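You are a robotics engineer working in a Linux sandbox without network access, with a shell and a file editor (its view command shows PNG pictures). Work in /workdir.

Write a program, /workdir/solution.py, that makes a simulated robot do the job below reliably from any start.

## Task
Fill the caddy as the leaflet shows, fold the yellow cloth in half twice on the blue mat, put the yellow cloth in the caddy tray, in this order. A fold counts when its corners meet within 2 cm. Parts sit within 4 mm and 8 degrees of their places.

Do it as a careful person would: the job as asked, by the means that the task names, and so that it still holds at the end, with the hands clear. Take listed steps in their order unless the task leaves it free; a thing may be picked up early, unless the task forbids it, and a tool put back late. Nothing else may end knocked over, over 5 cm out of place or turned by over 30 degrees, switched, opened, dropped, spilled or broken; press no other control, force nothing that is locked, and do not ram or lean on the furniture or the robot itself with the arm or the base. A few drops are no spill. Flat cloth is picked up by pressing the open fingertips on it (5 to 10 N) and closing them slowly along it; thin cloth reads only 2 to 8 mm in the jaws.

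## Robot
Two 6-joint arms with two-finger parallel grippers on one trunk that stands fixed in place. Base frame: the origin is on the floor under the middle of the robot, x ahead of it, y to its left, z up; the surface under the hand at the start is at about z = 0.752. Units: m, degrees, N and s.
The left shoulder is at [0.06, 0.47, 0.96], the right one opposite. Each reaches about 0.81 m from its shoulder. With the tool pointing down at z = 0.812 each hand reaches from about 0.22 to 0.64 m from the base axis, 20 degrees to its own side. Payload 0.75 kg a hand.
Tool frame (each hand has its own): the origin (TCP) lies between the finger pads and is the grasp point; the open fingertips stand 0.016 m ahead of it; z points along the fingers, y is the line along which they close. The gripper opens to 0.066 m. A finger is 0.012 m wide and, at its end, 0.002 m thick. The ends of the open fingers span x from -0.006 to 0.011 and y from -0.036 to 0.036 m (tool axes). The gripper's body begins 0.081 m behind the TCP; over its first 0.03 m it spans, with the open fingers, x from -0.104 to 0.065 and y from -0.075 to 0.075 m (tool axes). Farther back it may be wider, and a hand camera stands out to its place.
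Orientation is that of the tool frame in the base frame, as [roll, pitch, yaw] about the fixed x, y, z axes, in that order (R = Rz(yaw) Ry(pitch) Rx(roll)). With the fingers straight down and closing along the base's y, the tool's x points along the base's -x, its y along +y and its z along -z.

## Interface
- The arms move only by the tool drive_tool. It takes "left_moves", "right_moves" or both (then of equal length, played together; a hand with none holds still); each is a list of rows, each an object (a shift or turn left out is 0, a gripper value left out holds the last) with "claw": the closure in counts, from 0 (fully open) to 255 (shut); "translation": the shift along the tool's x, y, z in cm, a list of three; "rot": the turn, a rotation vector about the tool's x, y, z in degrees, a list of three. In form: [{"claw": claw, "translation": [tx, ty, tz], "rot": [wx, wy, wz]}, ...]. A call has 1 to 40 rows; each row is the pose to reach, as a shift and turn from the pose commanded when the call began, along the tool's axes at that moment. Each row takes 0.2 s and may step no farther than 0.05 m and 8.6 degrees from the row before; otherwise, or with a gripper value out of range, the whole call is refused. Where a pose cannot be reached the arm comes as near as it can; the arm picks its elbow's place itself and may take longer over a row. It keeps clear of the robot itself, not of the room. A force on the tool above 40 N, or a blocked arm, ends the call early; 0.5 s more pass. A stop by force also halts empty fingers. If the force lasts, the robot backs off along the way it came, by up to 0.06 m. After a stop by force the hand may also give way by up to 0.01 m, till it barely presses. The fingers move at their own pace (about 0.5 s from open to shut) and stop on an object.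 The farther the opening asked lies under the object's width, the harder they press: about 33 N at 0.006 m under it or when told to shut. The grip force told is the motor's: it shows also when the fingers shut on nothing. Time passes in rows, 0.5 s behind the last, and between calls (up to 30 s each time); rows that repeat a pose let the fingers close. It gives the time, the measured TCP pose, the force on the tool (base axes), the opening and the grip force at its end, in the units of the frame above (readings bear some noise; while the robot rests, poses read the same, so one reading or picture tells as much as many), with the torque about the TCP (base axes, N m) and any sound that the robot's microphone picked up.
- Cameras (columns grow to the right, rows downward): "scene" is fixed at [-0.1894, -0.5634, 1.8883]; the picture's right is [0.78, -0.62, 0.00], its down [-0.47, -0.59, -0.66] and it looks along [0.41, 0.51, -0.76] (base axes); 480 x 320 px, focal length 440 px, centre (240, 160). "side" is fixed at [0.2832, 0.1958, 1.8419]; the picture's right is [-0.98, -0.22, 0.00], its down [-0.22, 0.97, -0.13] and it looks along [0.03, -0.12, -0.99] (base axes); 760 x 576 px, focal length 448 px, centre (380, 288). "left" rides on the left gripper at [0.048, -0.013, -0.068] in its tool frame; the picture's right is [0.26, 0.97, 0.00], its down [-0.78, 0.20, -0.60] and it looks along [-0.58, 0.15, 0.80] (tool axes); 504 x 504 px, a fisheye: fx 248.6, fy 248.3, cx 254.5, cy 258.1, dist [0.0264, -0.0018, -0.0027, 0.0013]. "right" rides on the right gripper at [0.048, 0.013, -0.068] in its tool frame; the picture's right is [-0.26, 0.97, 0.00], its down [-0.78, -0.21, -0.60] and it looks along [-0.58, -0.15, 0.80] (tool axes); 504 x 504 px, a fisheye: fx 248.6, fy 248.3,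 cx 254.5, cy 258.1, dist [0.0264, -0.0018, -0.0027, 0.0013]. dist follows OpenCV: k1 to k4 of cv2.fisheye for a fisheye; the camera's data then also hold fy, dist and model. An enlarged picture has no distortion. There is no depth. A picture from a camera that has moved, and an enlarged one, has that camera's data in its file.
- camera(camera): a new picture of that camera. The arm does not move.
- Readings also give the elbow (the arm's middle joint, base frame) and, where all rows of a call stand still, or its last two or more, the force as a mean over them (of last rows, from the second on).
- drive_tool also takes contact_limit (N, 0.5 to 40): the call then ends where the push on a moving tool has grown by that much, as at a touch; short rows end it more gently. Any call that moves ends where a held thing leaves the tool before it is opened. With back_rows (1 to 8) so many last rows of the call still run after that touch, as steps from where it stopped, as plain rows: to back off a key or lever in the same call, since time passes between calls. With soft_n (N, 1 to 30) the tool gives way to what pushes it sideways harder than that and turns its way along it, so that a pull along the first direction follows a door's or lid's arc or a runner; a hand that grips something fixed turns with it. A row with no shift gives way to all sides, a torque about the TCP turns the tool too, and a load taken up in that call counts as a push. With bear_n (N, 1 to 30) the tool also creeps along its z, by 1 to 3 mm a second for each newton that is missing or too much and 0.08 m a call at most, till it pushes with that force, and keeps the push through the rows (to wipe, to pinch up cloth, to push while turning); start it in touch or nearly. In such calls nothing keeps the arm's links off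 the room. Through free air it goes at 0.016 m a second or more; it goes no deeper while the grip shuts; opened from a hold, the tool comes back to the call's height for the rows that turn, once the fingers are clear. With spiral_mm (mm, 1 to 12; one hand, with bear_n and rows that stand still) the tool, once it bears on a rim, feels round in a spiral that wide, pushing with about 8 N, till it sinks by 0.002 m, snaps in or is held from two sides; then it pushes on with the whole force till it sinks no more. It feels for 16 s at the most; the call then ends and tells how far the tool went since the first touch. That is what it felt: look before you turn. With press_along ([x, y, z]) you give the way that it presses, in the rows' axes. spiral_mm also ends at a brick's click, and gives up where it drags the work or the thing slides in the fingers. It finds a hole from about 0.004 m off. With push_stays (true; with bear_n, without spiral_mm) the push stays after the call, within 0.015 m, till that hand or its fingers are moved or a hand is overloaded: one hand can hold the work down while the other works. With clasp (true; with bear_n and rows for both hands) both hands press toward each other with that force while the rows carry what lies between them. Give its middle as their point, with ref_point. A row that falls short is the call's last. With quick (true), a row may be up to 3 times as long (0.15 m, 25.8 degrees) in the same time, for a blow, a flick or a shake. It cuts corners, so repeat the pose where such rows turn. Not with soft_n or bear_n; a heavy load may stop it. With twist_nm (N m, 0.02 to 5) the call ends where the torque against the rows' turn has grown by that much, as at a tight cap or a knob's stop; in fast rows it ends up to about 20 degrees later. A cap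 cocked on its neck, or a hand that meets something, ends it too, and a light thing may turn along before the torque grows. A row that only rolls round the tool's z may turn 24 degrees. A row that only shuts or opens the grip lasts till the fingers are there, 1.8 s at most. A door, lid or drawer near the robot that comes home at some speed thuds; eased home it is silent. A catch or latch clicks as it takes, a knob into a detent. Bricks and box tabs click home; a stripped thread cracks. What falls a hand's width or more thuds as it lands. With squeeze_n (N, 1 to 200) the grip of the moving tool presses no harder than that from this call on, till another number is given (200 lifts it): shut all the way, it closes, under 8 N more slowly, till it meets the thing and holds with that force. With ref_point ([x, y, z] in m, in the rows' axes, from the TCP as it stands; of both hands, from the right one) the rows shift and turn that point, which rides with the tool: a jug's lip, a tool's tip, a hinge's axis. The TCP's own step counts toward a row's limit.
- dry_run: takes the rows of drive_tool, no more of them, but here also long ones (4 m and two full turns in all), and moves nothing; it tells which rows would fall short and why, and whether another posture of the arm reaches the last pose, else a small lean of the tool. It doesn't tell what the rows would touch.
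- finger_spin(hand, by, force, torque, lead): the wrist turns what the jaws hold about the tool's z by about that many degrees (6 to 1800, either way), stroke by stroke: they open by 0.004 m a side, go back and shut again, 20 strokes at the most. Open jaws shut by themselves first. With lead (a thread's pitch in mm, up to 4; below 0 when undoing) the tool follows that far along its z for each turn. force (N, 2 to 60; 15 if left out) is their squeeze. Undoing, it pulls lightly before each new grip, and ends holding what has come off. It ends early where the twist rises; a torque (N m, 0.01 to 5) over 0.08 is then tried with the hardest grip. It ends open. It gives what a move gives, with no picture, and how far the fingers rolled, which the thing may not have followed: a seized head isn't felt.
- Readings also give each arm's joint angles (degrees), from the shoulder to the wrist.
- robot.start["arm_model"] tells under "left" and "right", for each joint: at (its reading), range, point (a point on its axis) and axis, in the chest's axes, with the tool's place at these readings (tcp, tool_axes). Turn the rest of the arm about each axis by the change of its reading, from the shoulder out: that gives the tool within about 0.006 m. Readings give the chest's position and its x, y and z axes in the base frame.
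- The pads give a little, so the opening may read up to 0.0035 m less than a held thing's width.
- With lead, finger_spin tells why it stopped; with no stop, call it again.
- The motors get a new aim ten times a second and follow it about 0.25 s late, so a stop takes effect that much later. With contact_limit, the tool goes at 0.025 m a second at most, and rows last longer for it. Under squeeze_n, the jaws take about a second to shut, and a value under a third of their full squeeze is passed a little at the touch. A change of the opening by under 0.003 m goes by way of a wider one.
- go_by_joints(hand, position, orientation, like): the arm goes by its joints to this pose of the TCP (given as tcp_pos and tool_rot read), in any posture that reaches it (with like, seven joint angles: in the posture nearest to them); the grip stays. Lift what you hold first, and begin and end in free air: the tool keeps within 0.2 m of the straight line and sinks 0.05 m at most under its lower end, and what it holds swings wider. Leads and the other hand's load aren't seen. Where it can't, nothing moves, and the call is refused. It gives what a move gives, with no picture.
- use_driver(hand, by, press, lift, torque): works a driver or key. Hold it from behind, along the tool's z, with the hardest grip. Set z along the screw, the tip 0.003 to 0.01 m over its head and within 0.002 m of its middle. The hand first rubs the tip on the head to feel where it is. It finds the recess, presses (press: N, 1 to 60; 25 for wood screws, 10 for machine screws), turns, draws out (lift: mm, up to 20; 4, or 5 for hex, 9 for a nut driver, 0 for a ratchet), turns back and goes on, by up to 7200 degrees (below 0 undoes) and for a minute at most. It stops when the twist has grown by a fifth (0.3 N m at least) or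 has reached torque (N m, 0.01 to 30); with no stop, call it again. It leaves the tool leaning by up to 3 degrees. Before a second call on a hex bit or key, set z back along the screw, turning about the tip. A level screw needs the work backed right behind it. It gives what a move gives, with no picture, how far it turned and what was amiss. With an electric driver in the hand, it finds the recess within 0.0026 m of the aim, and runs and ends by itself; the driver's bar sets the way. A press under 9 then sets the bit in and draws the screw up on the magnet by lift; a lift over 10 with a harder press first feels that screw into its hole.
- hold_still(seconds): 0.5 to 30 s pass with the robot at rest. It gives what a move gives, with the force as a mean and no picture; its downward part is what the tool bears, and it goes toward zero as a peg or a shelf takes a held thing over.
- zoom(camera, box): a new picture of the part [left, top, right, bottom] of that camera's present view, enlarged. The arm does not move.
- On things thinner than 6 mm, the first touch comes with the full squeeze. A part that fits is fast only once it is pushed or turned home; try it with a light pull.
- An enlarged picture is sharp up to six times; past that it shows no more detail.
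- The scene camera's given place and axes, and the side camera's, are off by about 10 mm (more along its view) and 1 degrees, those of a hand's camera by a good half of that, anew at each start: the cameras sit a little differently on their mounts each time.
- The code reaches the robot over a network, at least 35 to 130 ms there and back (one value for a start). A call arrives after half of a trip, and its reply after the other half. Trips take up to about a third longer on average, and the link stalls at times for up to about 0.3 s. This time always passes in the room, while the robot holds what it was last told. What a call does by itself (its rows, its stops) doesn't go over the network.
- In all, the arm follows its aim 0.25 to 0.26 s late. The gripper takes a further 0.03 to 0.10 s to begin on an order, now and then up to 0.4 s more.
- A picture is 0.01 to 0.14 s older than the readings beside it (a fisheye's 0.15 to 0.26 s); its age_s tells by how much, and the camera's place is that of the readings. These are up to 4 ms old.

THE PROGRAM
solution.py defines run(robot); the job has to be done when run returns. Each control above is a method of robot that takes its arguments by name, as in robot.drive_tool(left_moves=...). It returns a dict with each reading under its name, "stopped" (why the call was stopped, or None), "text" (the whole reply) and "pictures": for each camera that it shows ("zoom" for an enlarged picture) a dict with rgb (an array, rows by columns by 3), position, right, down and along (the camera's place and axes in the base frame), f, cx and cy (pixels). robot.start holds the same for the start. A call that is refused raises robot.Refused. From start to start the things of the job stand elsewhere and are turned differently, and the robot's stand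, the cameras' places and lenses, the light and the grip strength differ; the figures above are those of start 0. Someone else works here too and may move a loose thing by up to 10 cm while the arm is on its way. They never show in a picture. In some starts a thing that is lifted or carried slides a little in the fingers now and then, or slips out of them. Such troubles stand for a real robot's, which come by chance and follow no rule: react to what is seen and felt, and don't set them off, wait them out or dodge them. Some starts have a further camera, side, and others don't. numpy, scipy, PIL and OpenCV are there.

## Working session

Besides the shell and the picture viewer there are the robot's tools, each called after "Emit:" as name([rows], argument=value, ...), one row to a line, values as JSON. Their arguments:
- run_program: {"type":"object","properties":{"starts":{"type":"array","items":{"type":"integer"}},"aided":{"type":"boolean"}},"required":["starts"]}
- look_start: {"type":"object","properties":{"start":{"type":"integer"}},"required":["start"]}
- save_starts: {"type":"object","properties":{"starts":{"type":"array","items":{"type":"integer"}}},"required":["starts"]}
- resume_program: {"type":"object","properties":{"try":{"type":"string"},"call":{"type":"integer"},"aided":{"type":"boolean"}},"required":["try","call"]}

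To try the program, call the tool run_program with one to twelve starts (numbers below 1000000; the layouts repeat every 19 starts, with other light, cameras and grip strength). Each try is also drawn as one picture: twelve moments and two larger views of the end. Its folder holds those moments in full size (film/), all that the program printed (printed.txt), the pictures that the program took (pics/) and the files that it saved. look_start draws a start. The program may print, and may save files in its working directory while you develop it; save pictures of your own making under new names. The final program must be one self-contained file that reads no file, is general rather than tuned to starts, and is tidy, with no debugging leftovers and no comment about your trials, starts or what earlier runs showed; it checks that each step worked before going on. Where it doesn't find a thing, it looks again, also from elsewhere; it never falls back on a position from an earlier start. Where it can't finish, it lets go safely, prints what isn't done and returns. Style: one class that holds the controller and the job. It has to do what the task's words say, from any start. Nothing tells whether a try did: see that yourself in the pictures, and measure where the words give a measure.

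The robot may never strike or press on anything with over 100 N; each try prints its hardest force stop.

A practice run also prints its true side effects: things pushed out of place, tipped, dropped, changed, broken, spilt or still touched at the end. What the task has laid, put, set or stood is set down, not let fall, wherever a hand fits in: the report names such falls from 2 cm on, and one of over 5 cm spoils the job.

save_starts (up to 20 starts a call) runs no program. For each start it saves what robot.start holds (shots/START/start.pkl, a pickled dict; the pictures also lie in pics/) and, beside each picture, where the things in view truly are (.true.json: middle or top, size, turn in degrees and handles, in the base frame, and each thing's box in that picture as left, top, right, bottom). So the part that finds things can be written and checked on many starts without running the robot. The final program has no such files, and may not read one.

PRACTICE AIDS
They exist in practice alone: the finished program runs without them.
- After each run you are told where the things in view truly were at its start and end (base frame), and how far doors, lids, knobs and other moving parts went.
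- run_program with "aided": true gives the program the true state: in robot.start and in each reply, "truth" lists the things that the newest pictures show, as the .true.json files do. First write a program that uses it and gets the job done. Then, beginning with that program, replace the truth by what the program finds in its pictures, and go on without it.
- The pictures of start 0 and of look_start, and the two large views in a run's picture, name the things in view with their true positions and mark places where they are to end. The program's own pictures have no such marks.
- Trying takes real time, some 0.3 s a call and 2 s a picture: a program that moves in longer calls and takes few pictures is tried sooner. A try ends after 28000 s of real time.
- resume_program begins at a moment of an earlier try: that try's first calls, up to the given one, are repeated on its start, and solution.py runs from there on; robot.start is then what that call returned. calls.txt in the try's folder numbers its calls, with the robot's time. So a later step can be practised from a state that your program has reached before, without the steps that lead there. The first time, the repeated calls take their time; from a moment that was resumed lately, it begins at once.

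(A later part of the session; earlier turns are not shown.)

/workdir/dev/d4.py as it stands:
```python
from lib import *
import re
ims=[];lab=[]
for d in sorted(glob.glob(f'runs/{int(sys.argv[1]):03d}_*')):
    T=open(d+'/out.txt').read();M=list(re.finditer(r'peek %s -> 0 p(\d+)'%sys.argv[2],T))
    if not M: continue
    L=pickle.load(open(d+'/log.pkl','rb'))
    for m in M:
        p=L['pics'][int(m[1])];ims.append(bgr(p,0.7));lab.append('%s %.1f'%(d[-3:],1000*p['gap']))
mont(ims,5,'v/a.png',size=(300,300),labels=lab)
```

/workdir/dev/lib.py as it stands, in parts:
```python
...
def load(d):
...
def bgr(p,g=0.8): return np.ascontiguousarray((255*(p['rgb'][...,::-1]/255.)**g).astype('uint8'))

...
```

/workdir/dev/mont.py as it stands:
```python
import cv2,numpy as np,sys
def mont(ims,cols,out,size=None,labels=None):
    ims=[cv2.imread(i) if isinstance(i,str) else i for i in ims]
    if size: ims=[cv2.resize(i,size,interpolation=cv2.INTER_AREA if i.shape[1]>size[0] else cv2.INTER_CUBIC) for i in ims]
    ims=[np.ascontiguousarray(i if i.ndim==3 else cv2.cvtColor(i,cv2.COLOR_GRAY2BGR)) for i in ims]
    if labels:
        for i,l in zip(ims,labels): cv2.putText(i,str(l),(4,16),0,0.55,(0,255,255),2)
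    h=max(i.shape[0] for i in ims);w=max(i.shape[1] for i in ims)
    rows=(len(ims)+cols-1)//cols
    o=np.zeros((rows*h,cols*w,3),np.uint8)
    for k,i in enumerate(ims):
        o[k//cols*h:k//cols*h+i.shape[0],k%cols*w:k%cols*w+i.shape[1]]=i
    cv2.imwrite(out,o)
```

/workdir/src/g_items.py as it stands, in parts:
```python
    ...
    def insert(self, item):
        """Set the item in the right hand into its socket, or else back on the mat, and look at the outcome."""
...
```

View /workdir/v/a.png

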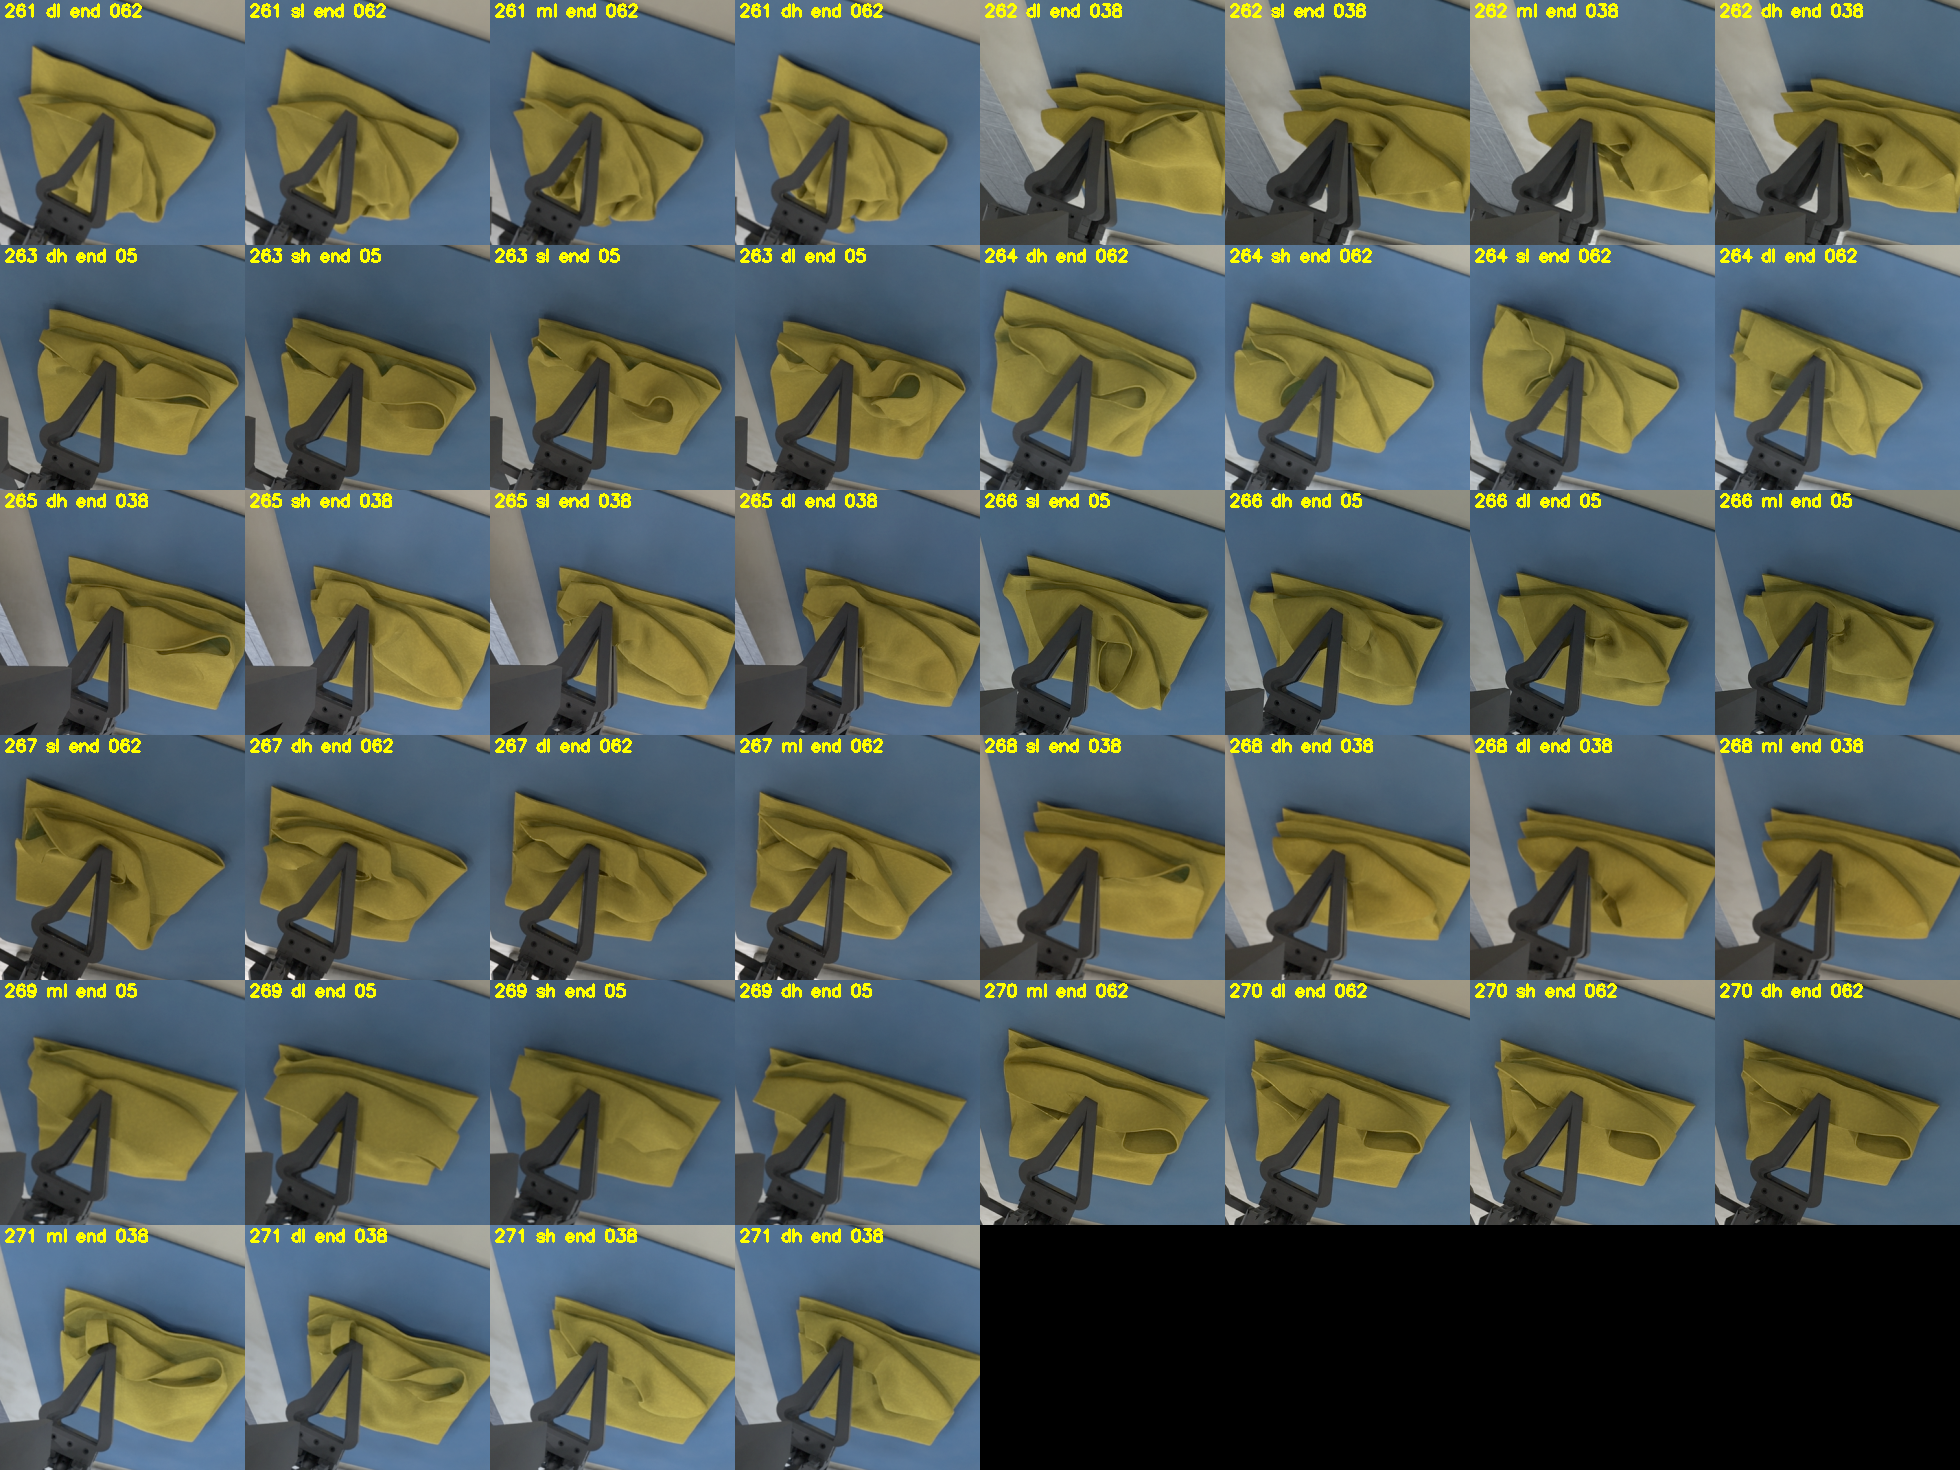

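```bash
cd /workdir && for d in runs/047_*; do echo ${d: -3} $(grep -h "^REL one" $d/out.txt | sed -n '1p' | cut -c9-) "|" $(grep -h -B9 "^REL _grip L" $d/out.txt | grep "^REL one" | tail -1 | cut -c9-) "| grip" $(grep -h "^REL _grip L" $d/out.txt | tail -1| cut -c11-) "| mid" $(grep -h -A1 "TRIAL .* mid" $d/out.txt | grep REL | head -1 | cut -c12-); done; python3 - <<'E'
import sys;sys.path.insert(0,'dev')
from lib import *
import re
ims=[];lab=[]
for d in sorted(glob.glob('runs/047_*')):
    T=open(d+'/out.txt').read();M=list(re.finditer(r'peek trial -> 0 p(\d+) TRIAL (.*)\n(REL.*)',T))
    if not M: continue
    L=pickle.load(open(d+'/log.pkl','rb'));w=re.search(r'two (\S+)',T)[1]
    for m in M[:3]:
        p=L['pics'][int(m[1])];im=bgr(p,0.7);n=im.shape[0];ims.append(im[n//6:-n//6,n//6:-n//6]);lab.append('%s %s %s'%(d[-3:],p['label'],w[2:]))
mont(ims,6,'v/a.png',size=(300,270),labels=lab)
E
```

```text
260 | | grip | mid
261 L (4,-2,16) R (-12,-8,15) | L (4,-2,16) R (-11,-1,12) | grip L (0,-16,11) R (6,27,43) | mid L (-10,-40,9) R (56,99,40)
262 L (-5,-1,7) R (-4,4,4) | L (-5,-1,7) R (-4,4,4) | grip L (-10,-4,5) R (-6,-5,4) | mid L (-20,-14,5) R (-7,-2,3)
263 L (0,5,8) R (-6,-3,12) | L (0,5,8) R (-6,-3,12) | grip L (0,-7,10) R (7,27,-3) | mid L (-5,-15,7) R (7,25,-6)
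264 L (5,-4,2) R (7,3,13) | L (5,-4,2) R (7,3,13) | grip L (4,-5,2) R (13,7,6) | mid L (-6,-25,0) R (17,-4,7)
265 L (7,-4,2) R (4,4,11) | L (7,-4,2) R (4,4,11) | grip L (4,-7,2) R (-3,16,2) | mid L (-3,-25,0) R (-8,26,4)
266 L (-3,-14,-2) R (-13,-4,4) | L (-4,-14,-2) R (-5,2,5) | grip L (-4,-14,-2) R (22,13,35) | mid L (-15,-23,-2) R (20,10,23)
267 L (11,-7,2) R (4,3,13) | L (11,-7,2) R (4,3,13) | grip L (6,-9,4) R (11,16,13) | mid L (2,-21,4) R (-5,44,-30)
268 L (5,3,8) R (7,10,2) | L (1,-1,7) R (-3,1,0) | grip L (1,-1,7) R (0,-1,3) | mid L (0,-3,8) R (-1,2,9)
269 L (9,2,1) R (4,4,11) | L (6,0,2) R (-11,2,0) | grip L (5,-1,2) R (-17,11,23) | mid L (3,-4,2) R (-41,25,22)
270 L (6,-1,2) R (-9,10,8) | L (6,-1,2) R (-9,10,8) | grip L (6,-1,1) R (-17,9,8) | mid L (3,-8,2) R (-19,-1,20)
271 L (4,2,11) R (-2,5,8) | L (4,2,11) R (-2,5,8) | grip L (2,-2,11) R (-8,17,-2) | mid L (0,-14,12) R (-15,13,-8)
```

View /workdir/v/a.png

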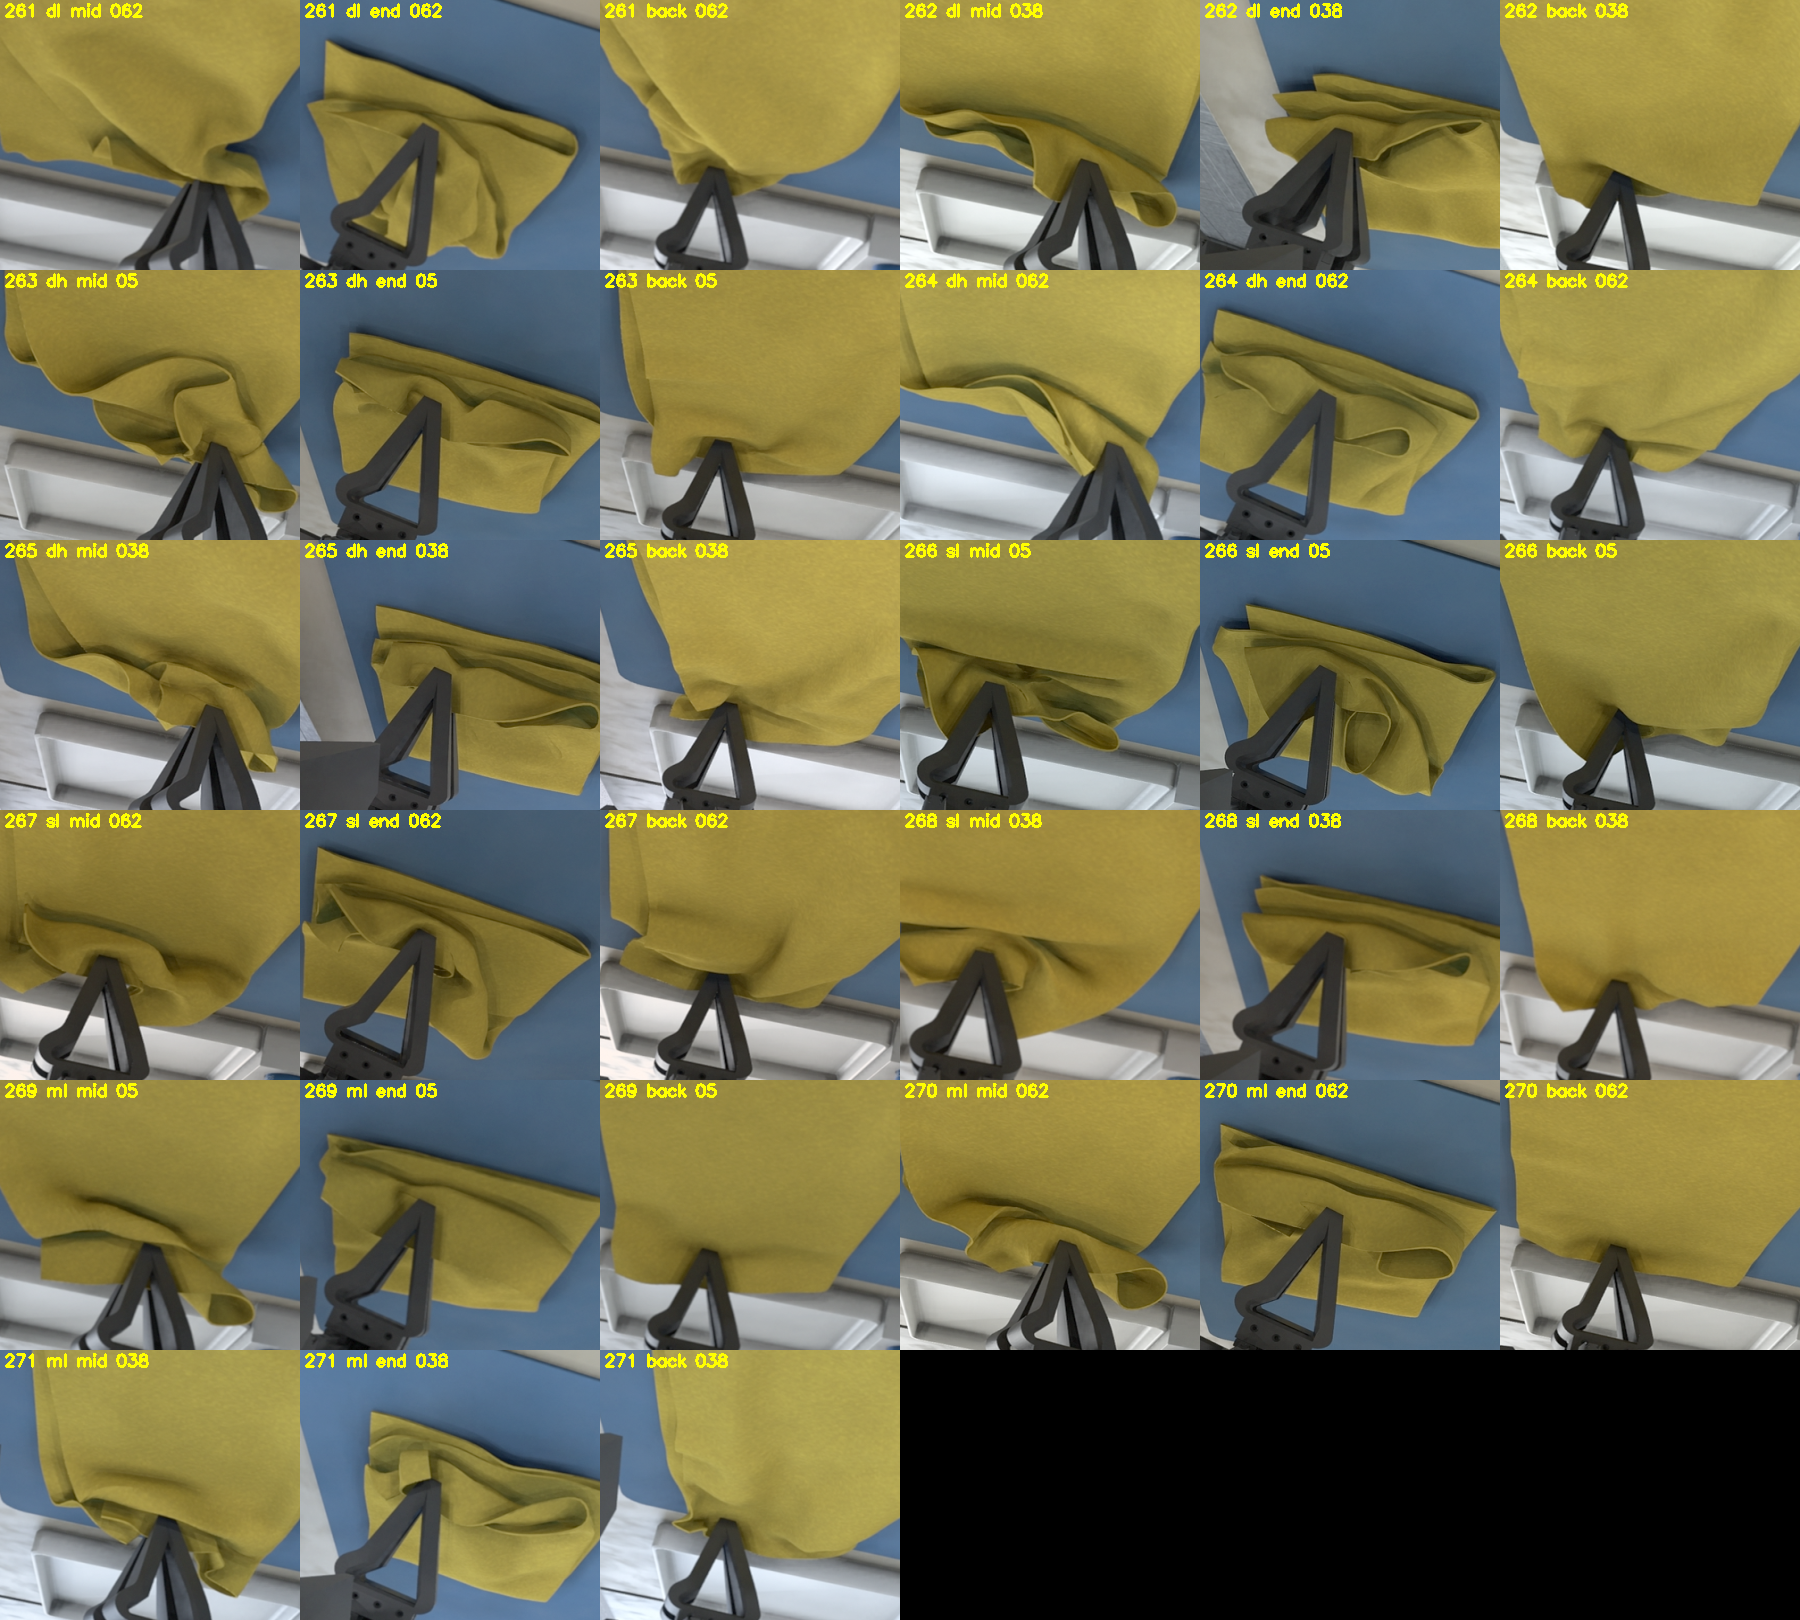

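```bash
cd /workdir; grep -v "look \|shots\|cloth " runs/047_start263/out.txt | sed -n '/REL fold_again/,$p' | cut -c1-150 | head -48; python3 dev/d4.py 47 whole2; grep -n "^def frame" -A6 src/b_geo.py; grep -n "FOLD_Y" src/*.py dev/mock*.py | cut -c1-60
```

```text
REL fold_again (-7,-18,-2) (0,20,-4) (-8,-2,8) max 38
 665.1 peek whole2 -> 0 p35
REL raw (-7,-18,-2) (0,20,-4) (-8,-2,8) max 38
SEEN l [-8, 17] 1
 680.2 stroke left -> [11, 6] p38
REL raw (-5,-18,-1) (8,24,-2) (-4,7,8) max 44
SEEN l [-11, 12] 0
 698.2 stroke left -> [9, -3] p40
REL raw (-3,-18,-1) (7,22,-2) (-3,4,9) max 41
SEEN l [-10, 12] 0
 716.9 stroke left -> [8, -1] p42
REL raw (-3,-18,-1) (6,21,-2) (-1,4,10) max 40
SEEN l [-9, 12] 0
 722.6 even_corner left -> 15 p44
 722.6 folded -> (True, [160.0, 152.0, 154.0, 125.0], 0.0) p44
 727.9 locate_caddy -> ([-37.3, -309.3, 750.0], np.float64(0.01)) p45
 745.0 scoop right -> (True, [-82.0, -27.0], 95, 'tilt', 11, 0.0037, 27.8, 'slip', [0, 1, 2, 0, -3, -3], (0.021, 0.0055)) p46
 745.0 peek grip4 -> 0 p47
REL _grip (-3,-19,0) (4,22,-1) (-5,3,9) max 41
 751.7 peek end -> 0 p48
REL _held (-2,-19,1) (6,23,-2) (-6,3,8) max 42
REL stow (-2,-19,1) (6,23,-2) (-6,4,8) max 42
 758.1 peek whole2 -> 0 p50
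REL raw (-2,-19,1) (6,23,-2) (-6,4,8) max 42
SEEN r [-11, 15] 0
 769.9 stroke right -> [15, -4] p53
REL raw (0,-18,1) (13,23,-1) (5,8,11) max 43
SEEN r [-10, 12] 0
 781.5 stroke right -> [7, -7] p55
REL raw (2,-18,1) (15,22,-1) (6,6,12) max 42
SEEN r [-11, 12] 1
 794.5 stroke right -> [6, -4] p57
REL raw (2,-19,1) (15,23,-1) (7,7,12) max 44
SEEN r [-10, 13] 1
 796.9 even_corner right -> 16 p59
 796.9 folded -> (False, [161.0, 141.0, 158.0, 127.0], 0.0) p59
 807.5 scoop right -> (True, [-102.0, -356.0], 119, 'tilt', 2, 0.003, 5.1, 'slip', [15], (0.035,)) p59
 817.1 fetch -> None p59
Traceback (most recent call last):
  File "solution.py", line 1892, in run
    try: j = Dbg.begin(robot, globals().get('CK')); experiment(j)
                                                    ~~~~~~~~~~^^^
  File "solution.py", line 2013, in experiment
    variants(j);cl(j,tag='start');j.fold_and_stow();j.park(*HANDS);rel(j,'end')
                                  ~~~~~~~~~~~~~~~^^
  File "solution.py", line 1812, in fold_and_stow
    picture, rim = self.find_cloth(0.3 if folds else 0.38)
                   ~~~~~~~~~~~~~~~^^^^^^^^^^^^^^^^^^^^^^^^
30:def frame(yaw=0.0, tilt=0.0, toward=None):
31-    """Tool axes: fingers down, the camera looking along yaw, then leaned towards a heading."""
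32-    lean = np.radians(tilt) * at(along((yaw if toward is None else toward) - 90), 0)
33-    return rot(lean) @ rot(UP * np.radians(yaw)) @ np.diag([-1.0, 1.0, -1.0])
34-
35-
36-def claw(gap):
src/a_head.py:22:CLOTH_SIDE, SEEN_SIDE, CORNER_SPAN, LEAST_S
src/h_spread.py:138:        y = max(FOLD_Y, span / 2 - 0.115
src/i_fold.py:33:        span = self.stretch(FOLD_Y, CORNER_
src/i_fold.py:34:        self.trail(FOLD_Y, span, 0.28, 0.1)
src/i_fold.py:35:        self.carry(self.pair(FOLD_Y, span, 
src/i_fold.py:36:        tips = [tip_near(self.look(hand), n
src/i_fold.py:43:            self.lay_down(FOLD_Y, span)
dev/mock2.py:12:        r=super().fold_once(e);s.poly=rect(-
```

View /workdir/v/a.png

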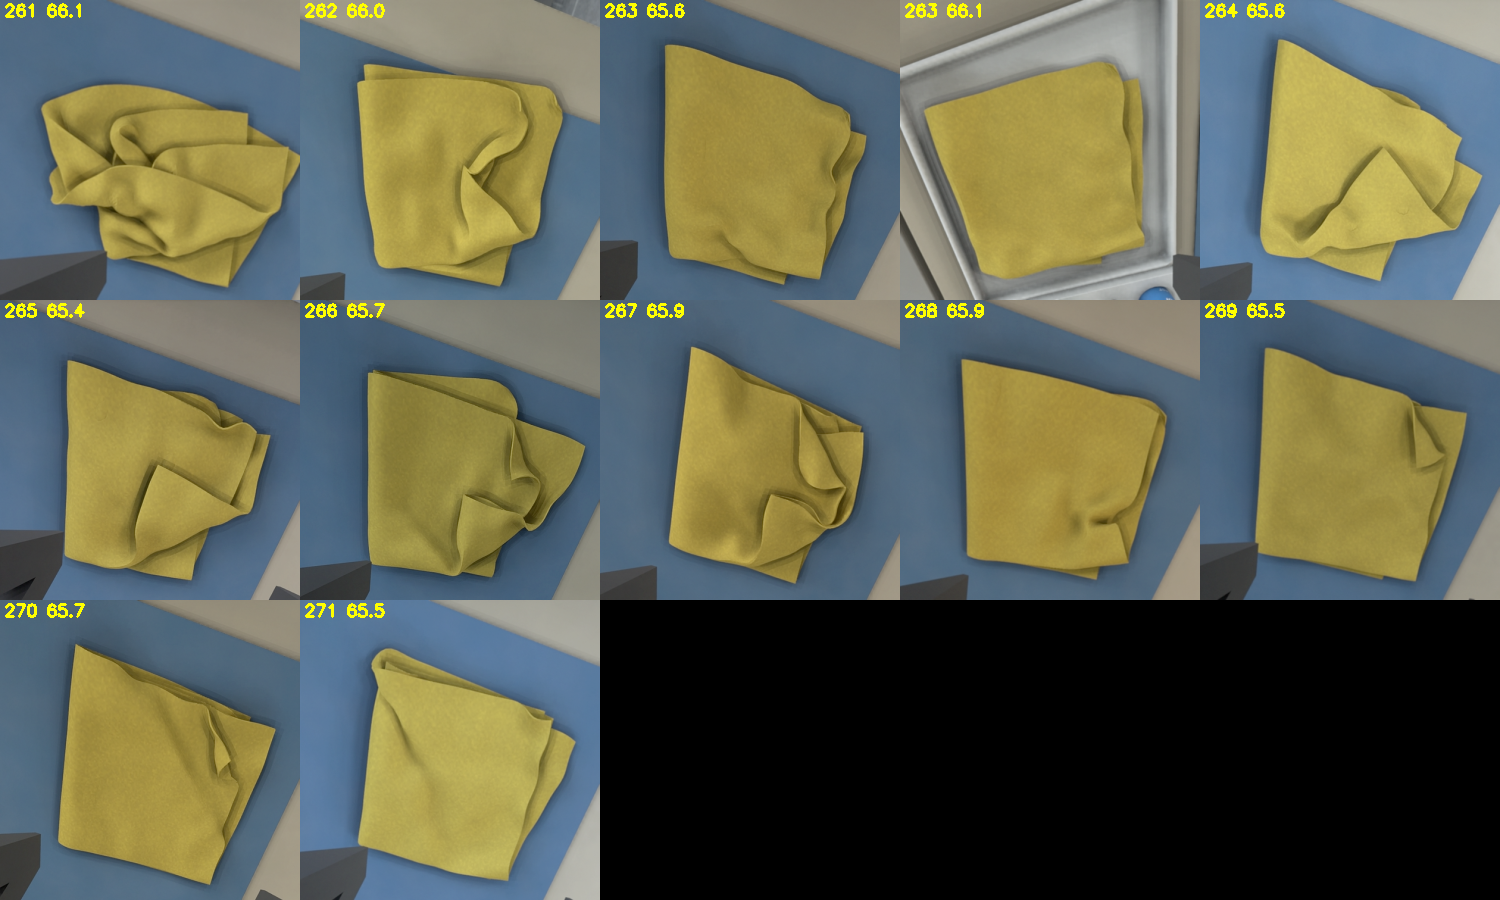

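```bash
cd /workdir; wc -l src/*.py; cat src/i_fold.py
```

```text
   38 src/a_head.py
  224 src/b_geo.py
  306 src/c_shapes.py
  315 src/d_arm.py
   57 src/e_setup.py
  158 src/f_cloth.py
  376 src/g_items.py
  146 src/h_spread.py
  210 src/i_fold.py
   20 src/z_run.py
 1850 total

    # Folding the cloth

    def near_ends(self, picture, rim, attempt):
        """The places of two tips on the cloth's near side, one for each hand, after bringing them within reach; or None."""
        ends = [rim[np.argmax(rim @ along(way))] for way in (150, -150)]
        if rim[:, 0].min() < -0.21:
            self.poor_rounds = 2
        if self.poor_rounds < 2 and self.reach("right", ends[1]) > 0.62 and self.reach("left", ends[1]) < 0.6:
            self.draw_out(ends[1], along(-125), self.near_right())
            picture, rim = self.find_cloth()
            ends = [rim[np.argmax(rim @ along(way))] for way in (150, -150)]
        if self.poor_rounds < 2 and ends[0][1] - ends[1][1] > 0.12 and max(map(self.reach, HANDS, ends)) < 0.62:
            return ends
        self.poor_rounds = 0
        return self.spread(picture, rim, attempt)

    def take_ends(self, ends):
        """Take one tip of the cloth into each hand, the left one making room for the right; gives the tips as they lay."""
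        left = self.take_tip("left", ends[0], along(140), -135)
        apart = self.tip("left")[:2] - ends[1]
        if left and np.linalg.norm(apart) < 0.235:
            self.carry({"left": [(at(ends[1] + 0.245 * unit(apart), 0.81), -140)]}, pace=0.02, rest=1)
        right = left and self.take_tip("right", ends[1], along(-140), 135)
        if not right:
            raise RuntimeError("a corner of the cloth could not be taken")
        return left, right

    def fold_once(self, ends):
        """Draw the cloth out flat by two tips and, if all four corners are flat, fold it; tells if it came to that."""
        self.poor_rounds += 1
        held = self.take_ends(ends)
        span = self.stretch(FOLD_Y, CORNER_SPAN)
        self.trail(FOLD_Y, span, 0.28, 0.1)
        self.carry(self.pair(FOLD_Y, span, (0.055, 0.857, 100), (0.01, 0.862, 110)), pace=0.02, rest=2)
        tips = [tip_near(self.look(hand), np.array([-0.14, FOLD_Y + SIDE[hand] * CLOTH_SIDE / 2]), along(135 * SIDE[hand]), 0.2)
                for hand in HANDS]
        self.trailing = held, tips
        astray = max(flaw(tips), *(abs(tip.xy[0] + 0.145) / 0.035 for tip in tips))
        if astray < 1.8:
            self.poor_rounds, self.good_rounds = 0, self.good_rounds + 1
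        if max(flaw(held), astray) > min(0.8 + 0.15 * self.good_rounds, 2):
            self.lay_down(FOLD_Y, span)
            return False
        self.lay_on(held, tips)
        return True

    def lay_on(self, held, tips):
        """Lay the two held corners on the two that lie on the mat."""
        turn = heading(tips[0].xy - tips[1].xy) - 90
        inward = {hand: along(turn - 45 * SIDE[hand]) for hand in HANDS}
        allowance = 0.006 * along(turn) + 0.004 * along(turn + 90)
        goals = {hand: (at(tip.xy + allowance + corner.tab * inward[hand], MAT_TOP + 0.008), turn - 135 * SIDE[hand])
                 for hand, corner, tip in zip(HANDS, held, tips)}
        self.carry({hand: [(goal + at(back * along(turn), height), yaw + SIDE[hand] * short) for back, height, short in (
            (0.07, 0.06, 10), (0.025, 0.022, 0), (0, 0, 0))] for hand, (goal, yaw) in goals.items()}, pace=0.018, rest=1)
        self.settle({hand: self.tip_pose(hand, *goal) for hand, goal in goals.items()}, 0.0015)
        self.release({hand: -0.025 * way for hand, way in inward.items()}, 0.022, -0.002)
        self.lowest, self.ledge = [tip.xy - 0.004 * inward[hand] for hand, tip in zip(HANDS, tips)], np.zeros(2)
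        self.cloth_at = (tips[0].xy + tips[1].xy) / 2 + CLOTH_SIDE / 4 * along(turn)

    def look_at_layers(self, hand, corner, outs, layers):
        """Look closely at a corner of the folded cloth, whose sides face two ways; gives what layer_corners does."""
        middle = corner - 0.018 * outs.sum(0)
        self.look_at(hand, middle, 0.18, 0)
        picture = self.close_up(hand, at(middle, MAT_TOP), 0.07)
        corner = tip_near(picture, corner, outs.sum(0), 0.05).xy
        return layer_corners(picture, corner, outs, ground(corner, self.caddy) + 0.002 * layers)

    def even_corner(self, hand, corner, outs, layers, lowest, short, within, press=False):
        """Slide the top layer until it ends a little short of the lowest one at a corner; gives how far apart the layers end."""
        self.make_room(hand)
        for strokes in range(4):
            outer, top, askew = self.look_at_layers(hand, corner, outs, layers)
            if lowest is None:
                lowest = outer - self.ledge @ outs
            elif np.linalg.norm(outer - lowest) > 0.035:
                return np.inf
            elif strokes == 0:
                # The lowest layer's corner, seen before the fold, may now be hidden under the others.
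                beyond = np.maximum(outs @ (outer - lowest), 0)
                lowest = outer - beyond * ((outs @ (outer - top) < 0.002) | (beyond > 0.012) | (layers > 2)) @ outs
            if layers == 2:
                top = top + outs @ (outer - top) * (outs @ (outer - lowest) > 0.012) @ outs
            shift = lowest - np.asarray(short) @ outs - top
            if np.linalg.norm(shift) > 0.045:
                return np.inf
            if strokes == 3 or np.linalg.norm(shift) < within and (strokes or not press):
                break
            self.stroke(hand, top, -unit(outs.sum(0)), shift, layers)
        self.ledge = np.maximum(outs @ (outer - lowest), 0) * press
        return max(np.linalg.norm(top - lowest) + 0.003, np.linalg.norm(outer - top), np.linalg.norm(outer - lowest), askew * 0.8 * press)

    def in_tray(self, corners):
        middle, yaw = self.tray()
        return np.abs((corners - middle) @ along([yaw, yaw + 90])).max() < 0.1

    def folded(self, picture, rim, folds):
        """The cloth's four corners if it lies as a rectangle folded once or twice whose layers can be evened, else None."""
        corners = four_corners(rim)
        sides = np.linalg.norm(corners - np.roll(corners, -1, 0), axis=1)
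        self.measured = sides, misshape(rim, corners)
        if np.abs(sides - CLOTH_SIDE / np.tile([folds, 2], 2)).max() > 0.03 or misshape(rim, corners) > 0.025:
            return None
        near = heading(corners[0] - corners[1]) + 90
        left, right, far = (along([near + first, near + second]).T for first, second in ((0, -90), (0, 90), (180, -90)))
        if folds == 1:
            neat = (self.even_corner("left", corners[0], left, 2, self.lowest[0], (0, -0.002), 0.008) < 0.016
                    and self.even_corner("right", corners[1], right, 2, self.lowest[1], (0, 0.003), 0.006) < 0.016)
            return corners if neat else None
        picture, z = self.close_up(picture["camera"], at(rim.mean(0), MAT_TOP), 0.11), ground(rim.mean(0), self.caddy) + 0.005
        if creased(picture, corners, z):
            return None
        hand, apart = HANDS[int(corners[0, 1] < -0.1)], np.linalg.norm(np.subtract(*layer_corners(picture, corners[3], far, z)[:2]))
        self.measured = sides, apart
        if hand == "left" and apart > 0.012:
            apart = self.even_corner(hand, corners[3], far, 4, corners[3], (0, 0), 0.008)
        short = 0.004 * (self.lowest is None)
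        neat = apart < 0.021 and self.even_corner(hand, corners[0], left, 4, self.lowest, (short, short), 0.007, True) < 0.016
        return corners if neat else None

    def take_side(self, ends, way, bite, stack):
        """Scoop up the right side of the folded cloth some way from its near end; gives its heading and the spot, or None."""
        self.make_room("right")
        yaw, picture = heading(ends[1] - ends[0]), self.look_at("right", ends.mean(0), 0.2, 0)
        near, far = (tip_near(picture, xy, along(yaw - turn), 0.06).xy for xy, turn in zip(ends, (135, 45)))
        yaw = heading(far - near)
        spot, out = near + way * along(yaw), along(yaw - 90)
        rim = (cloth_outline(picture) - spot) @ np.array([along(yaw), out]).T
        spot = spot + out * rim[(np.abs(rim) < [0.008, 0.03]).all(1), 1].max(initial=-0.01)
        return (yaw, spot) if self.scoop("right", spot, -out, yaw, bite, stack) else None

    def peel_over(self, start, end, yaws):
        """Peel the strip's end over, low and slanting to the far side at first, so that its free far corner turns over too."""
        far = along(heading(end - start) - 90)
        path = [self.tip_pose("right", start + share * (end - start) + at(aside * far, height),
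                              yaws[0] + share * (yaws[1] - yaws[0]) - 300 * aside) for share, aside, height in self.peel]
        self.carry_poses({"right": path}, pace=0.02, rest=1)
        self.settle({"right": path[-1]}, 0.002, 2)

    def fold_again(self, corners):
        """Draw the strip by its right end till the left one is within reach, and lay the one on the other; tells if it did."""
        way, bite, stack = self.grips[self.regrips % len(self.grips)]
        self.regrips += 1
        grip = self.take_side(corners[1:3], way, bite, stack)
        if not grip or not 0.00195 < self.gap("right") < 0.0065:
            self.follow({"right": [raised(self.pose("right"), -0.01)]}, pace=0.008)
            self.release({"right": np.array([0, -0.03])}, 0.024, 0)
            return False
        (first, spot), yaw, tab = grip, self.yaw("right"), bite - 0.008
        pull = np.array([0, min(max(self.tray()[0][1] + 0.12, -0.19) - corners[1:3, 1].min(), 0)])
        start = at(spot + pull + (bite - self.slip) * along(first + 90), MAT_TOP + 0.012)
        self.carry({"right": [(start, yaw)]}, pace=0.012, rest=1)
        ends = corners[[0, 3]] + pull
        picture = self.look_at("left", ends.mean(0), 0.2, 0)
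        near, far = (tip_near(picture, xy, along(first + turn), 0.06).xy for xy, turn in zip(ends, (135, 45)))
        self.park("left")
        last = heading(far - near)
        onward = along(last + 90)
        self.peel_over(start, at(near + (way - 0.003) * along(last) - tab * onward, MAT_TOP + 0.016), (yaw, yaw + last - first))
        self.release({"right": (tab + 0.014) * onward}, 0.024, 0.003)
        self.cloth_at, self.lowest = (near + far) / 2 - CLOTH_SIDE / 4 * onward, near + 0.002 * along(last + 135)
        return True

    def tray(self):
        """The middle of the tray's floor and the caddy's heading."""
        origin, axes = self.caddy
        return origin[:2] + axes[:2, :2] @ TRAY_MIDDLE, heading(axes[:, 0])

    def stow(self, corners):
        """Take the folded cloth by its closed side and draw it over the tray's rim onto its floor."""
        self.locate_caddy()
        self.lowest, bite = None, 0.021
        grip = self.take_side(corners[1:3], CLOTH_SIDE / 4, bite, self.stow_stack)
        if not grip:
            return
        start, axes, (middle, last) = self.tip("right"), self.pose("right")[1], self.tray()
        first, tab, onward = grip[0], bite - 0.008 - self.slip, along(last - 90)
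        way = [(start + at(0.005 * along(first - 90), 0.008), axes)]
        way += [(at(middle + ahead * onward, z), rot(UP * np.radians(last - first)) @ axes) for ahead, z in (
            (-0.165, 0.777), (-0.125, 0.805), (-0.06, 0.805), (0, 0.795), (0.07 - tab, 0.78), (0.08 - tab, 0.768))
                if ahead > min((start[:2] - middle) @ onward + 0.01, 0.01)]
        self.carry_poses({"right": [self.leaned("right", *step) for step in way]}, pace=0.015, rest=1)
        self.release({"right": (tab + 0.008) * onward}, 0.024, 0.007)
        self.cloth_at = middle

    def fold_and_stow(self):
        """Work on the cloth step by step, each chosen by a new look at it, until it lies folded twice in the tray."""
        folds = self.poor_rounds = self.good_rounds = self.regrips = 0
        for attempt in range(self.attempts):
            try:
                picture, rim = self.find_cloth(0.3 if folds else 0.38)
                corners = self.folded(picture, rim, folds) if folds else None
                if corners is None and folds:
                    folds = self.regrips = 0
                    self.fetch(picture, rim, attempt)
                elif corners is None:
                    ends = self.near_ends(picture, rim, attempt)
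                    folds = int(bool(ends) and self.fold_once(ends))
                elif folds == 1:
                    folds += self.fold_again(corners)
                elif not self.in_tray(corners):
                    self.stow(corners)
                else:
                    return
            except (RuntimeError, self.robot.Refused) as trouble:
                print(trouble)
                self.poor_rounds += 1
                self.put_cloth_down()
        raise RuntimeError("the cloth does not lie folded twice in the tray")
```

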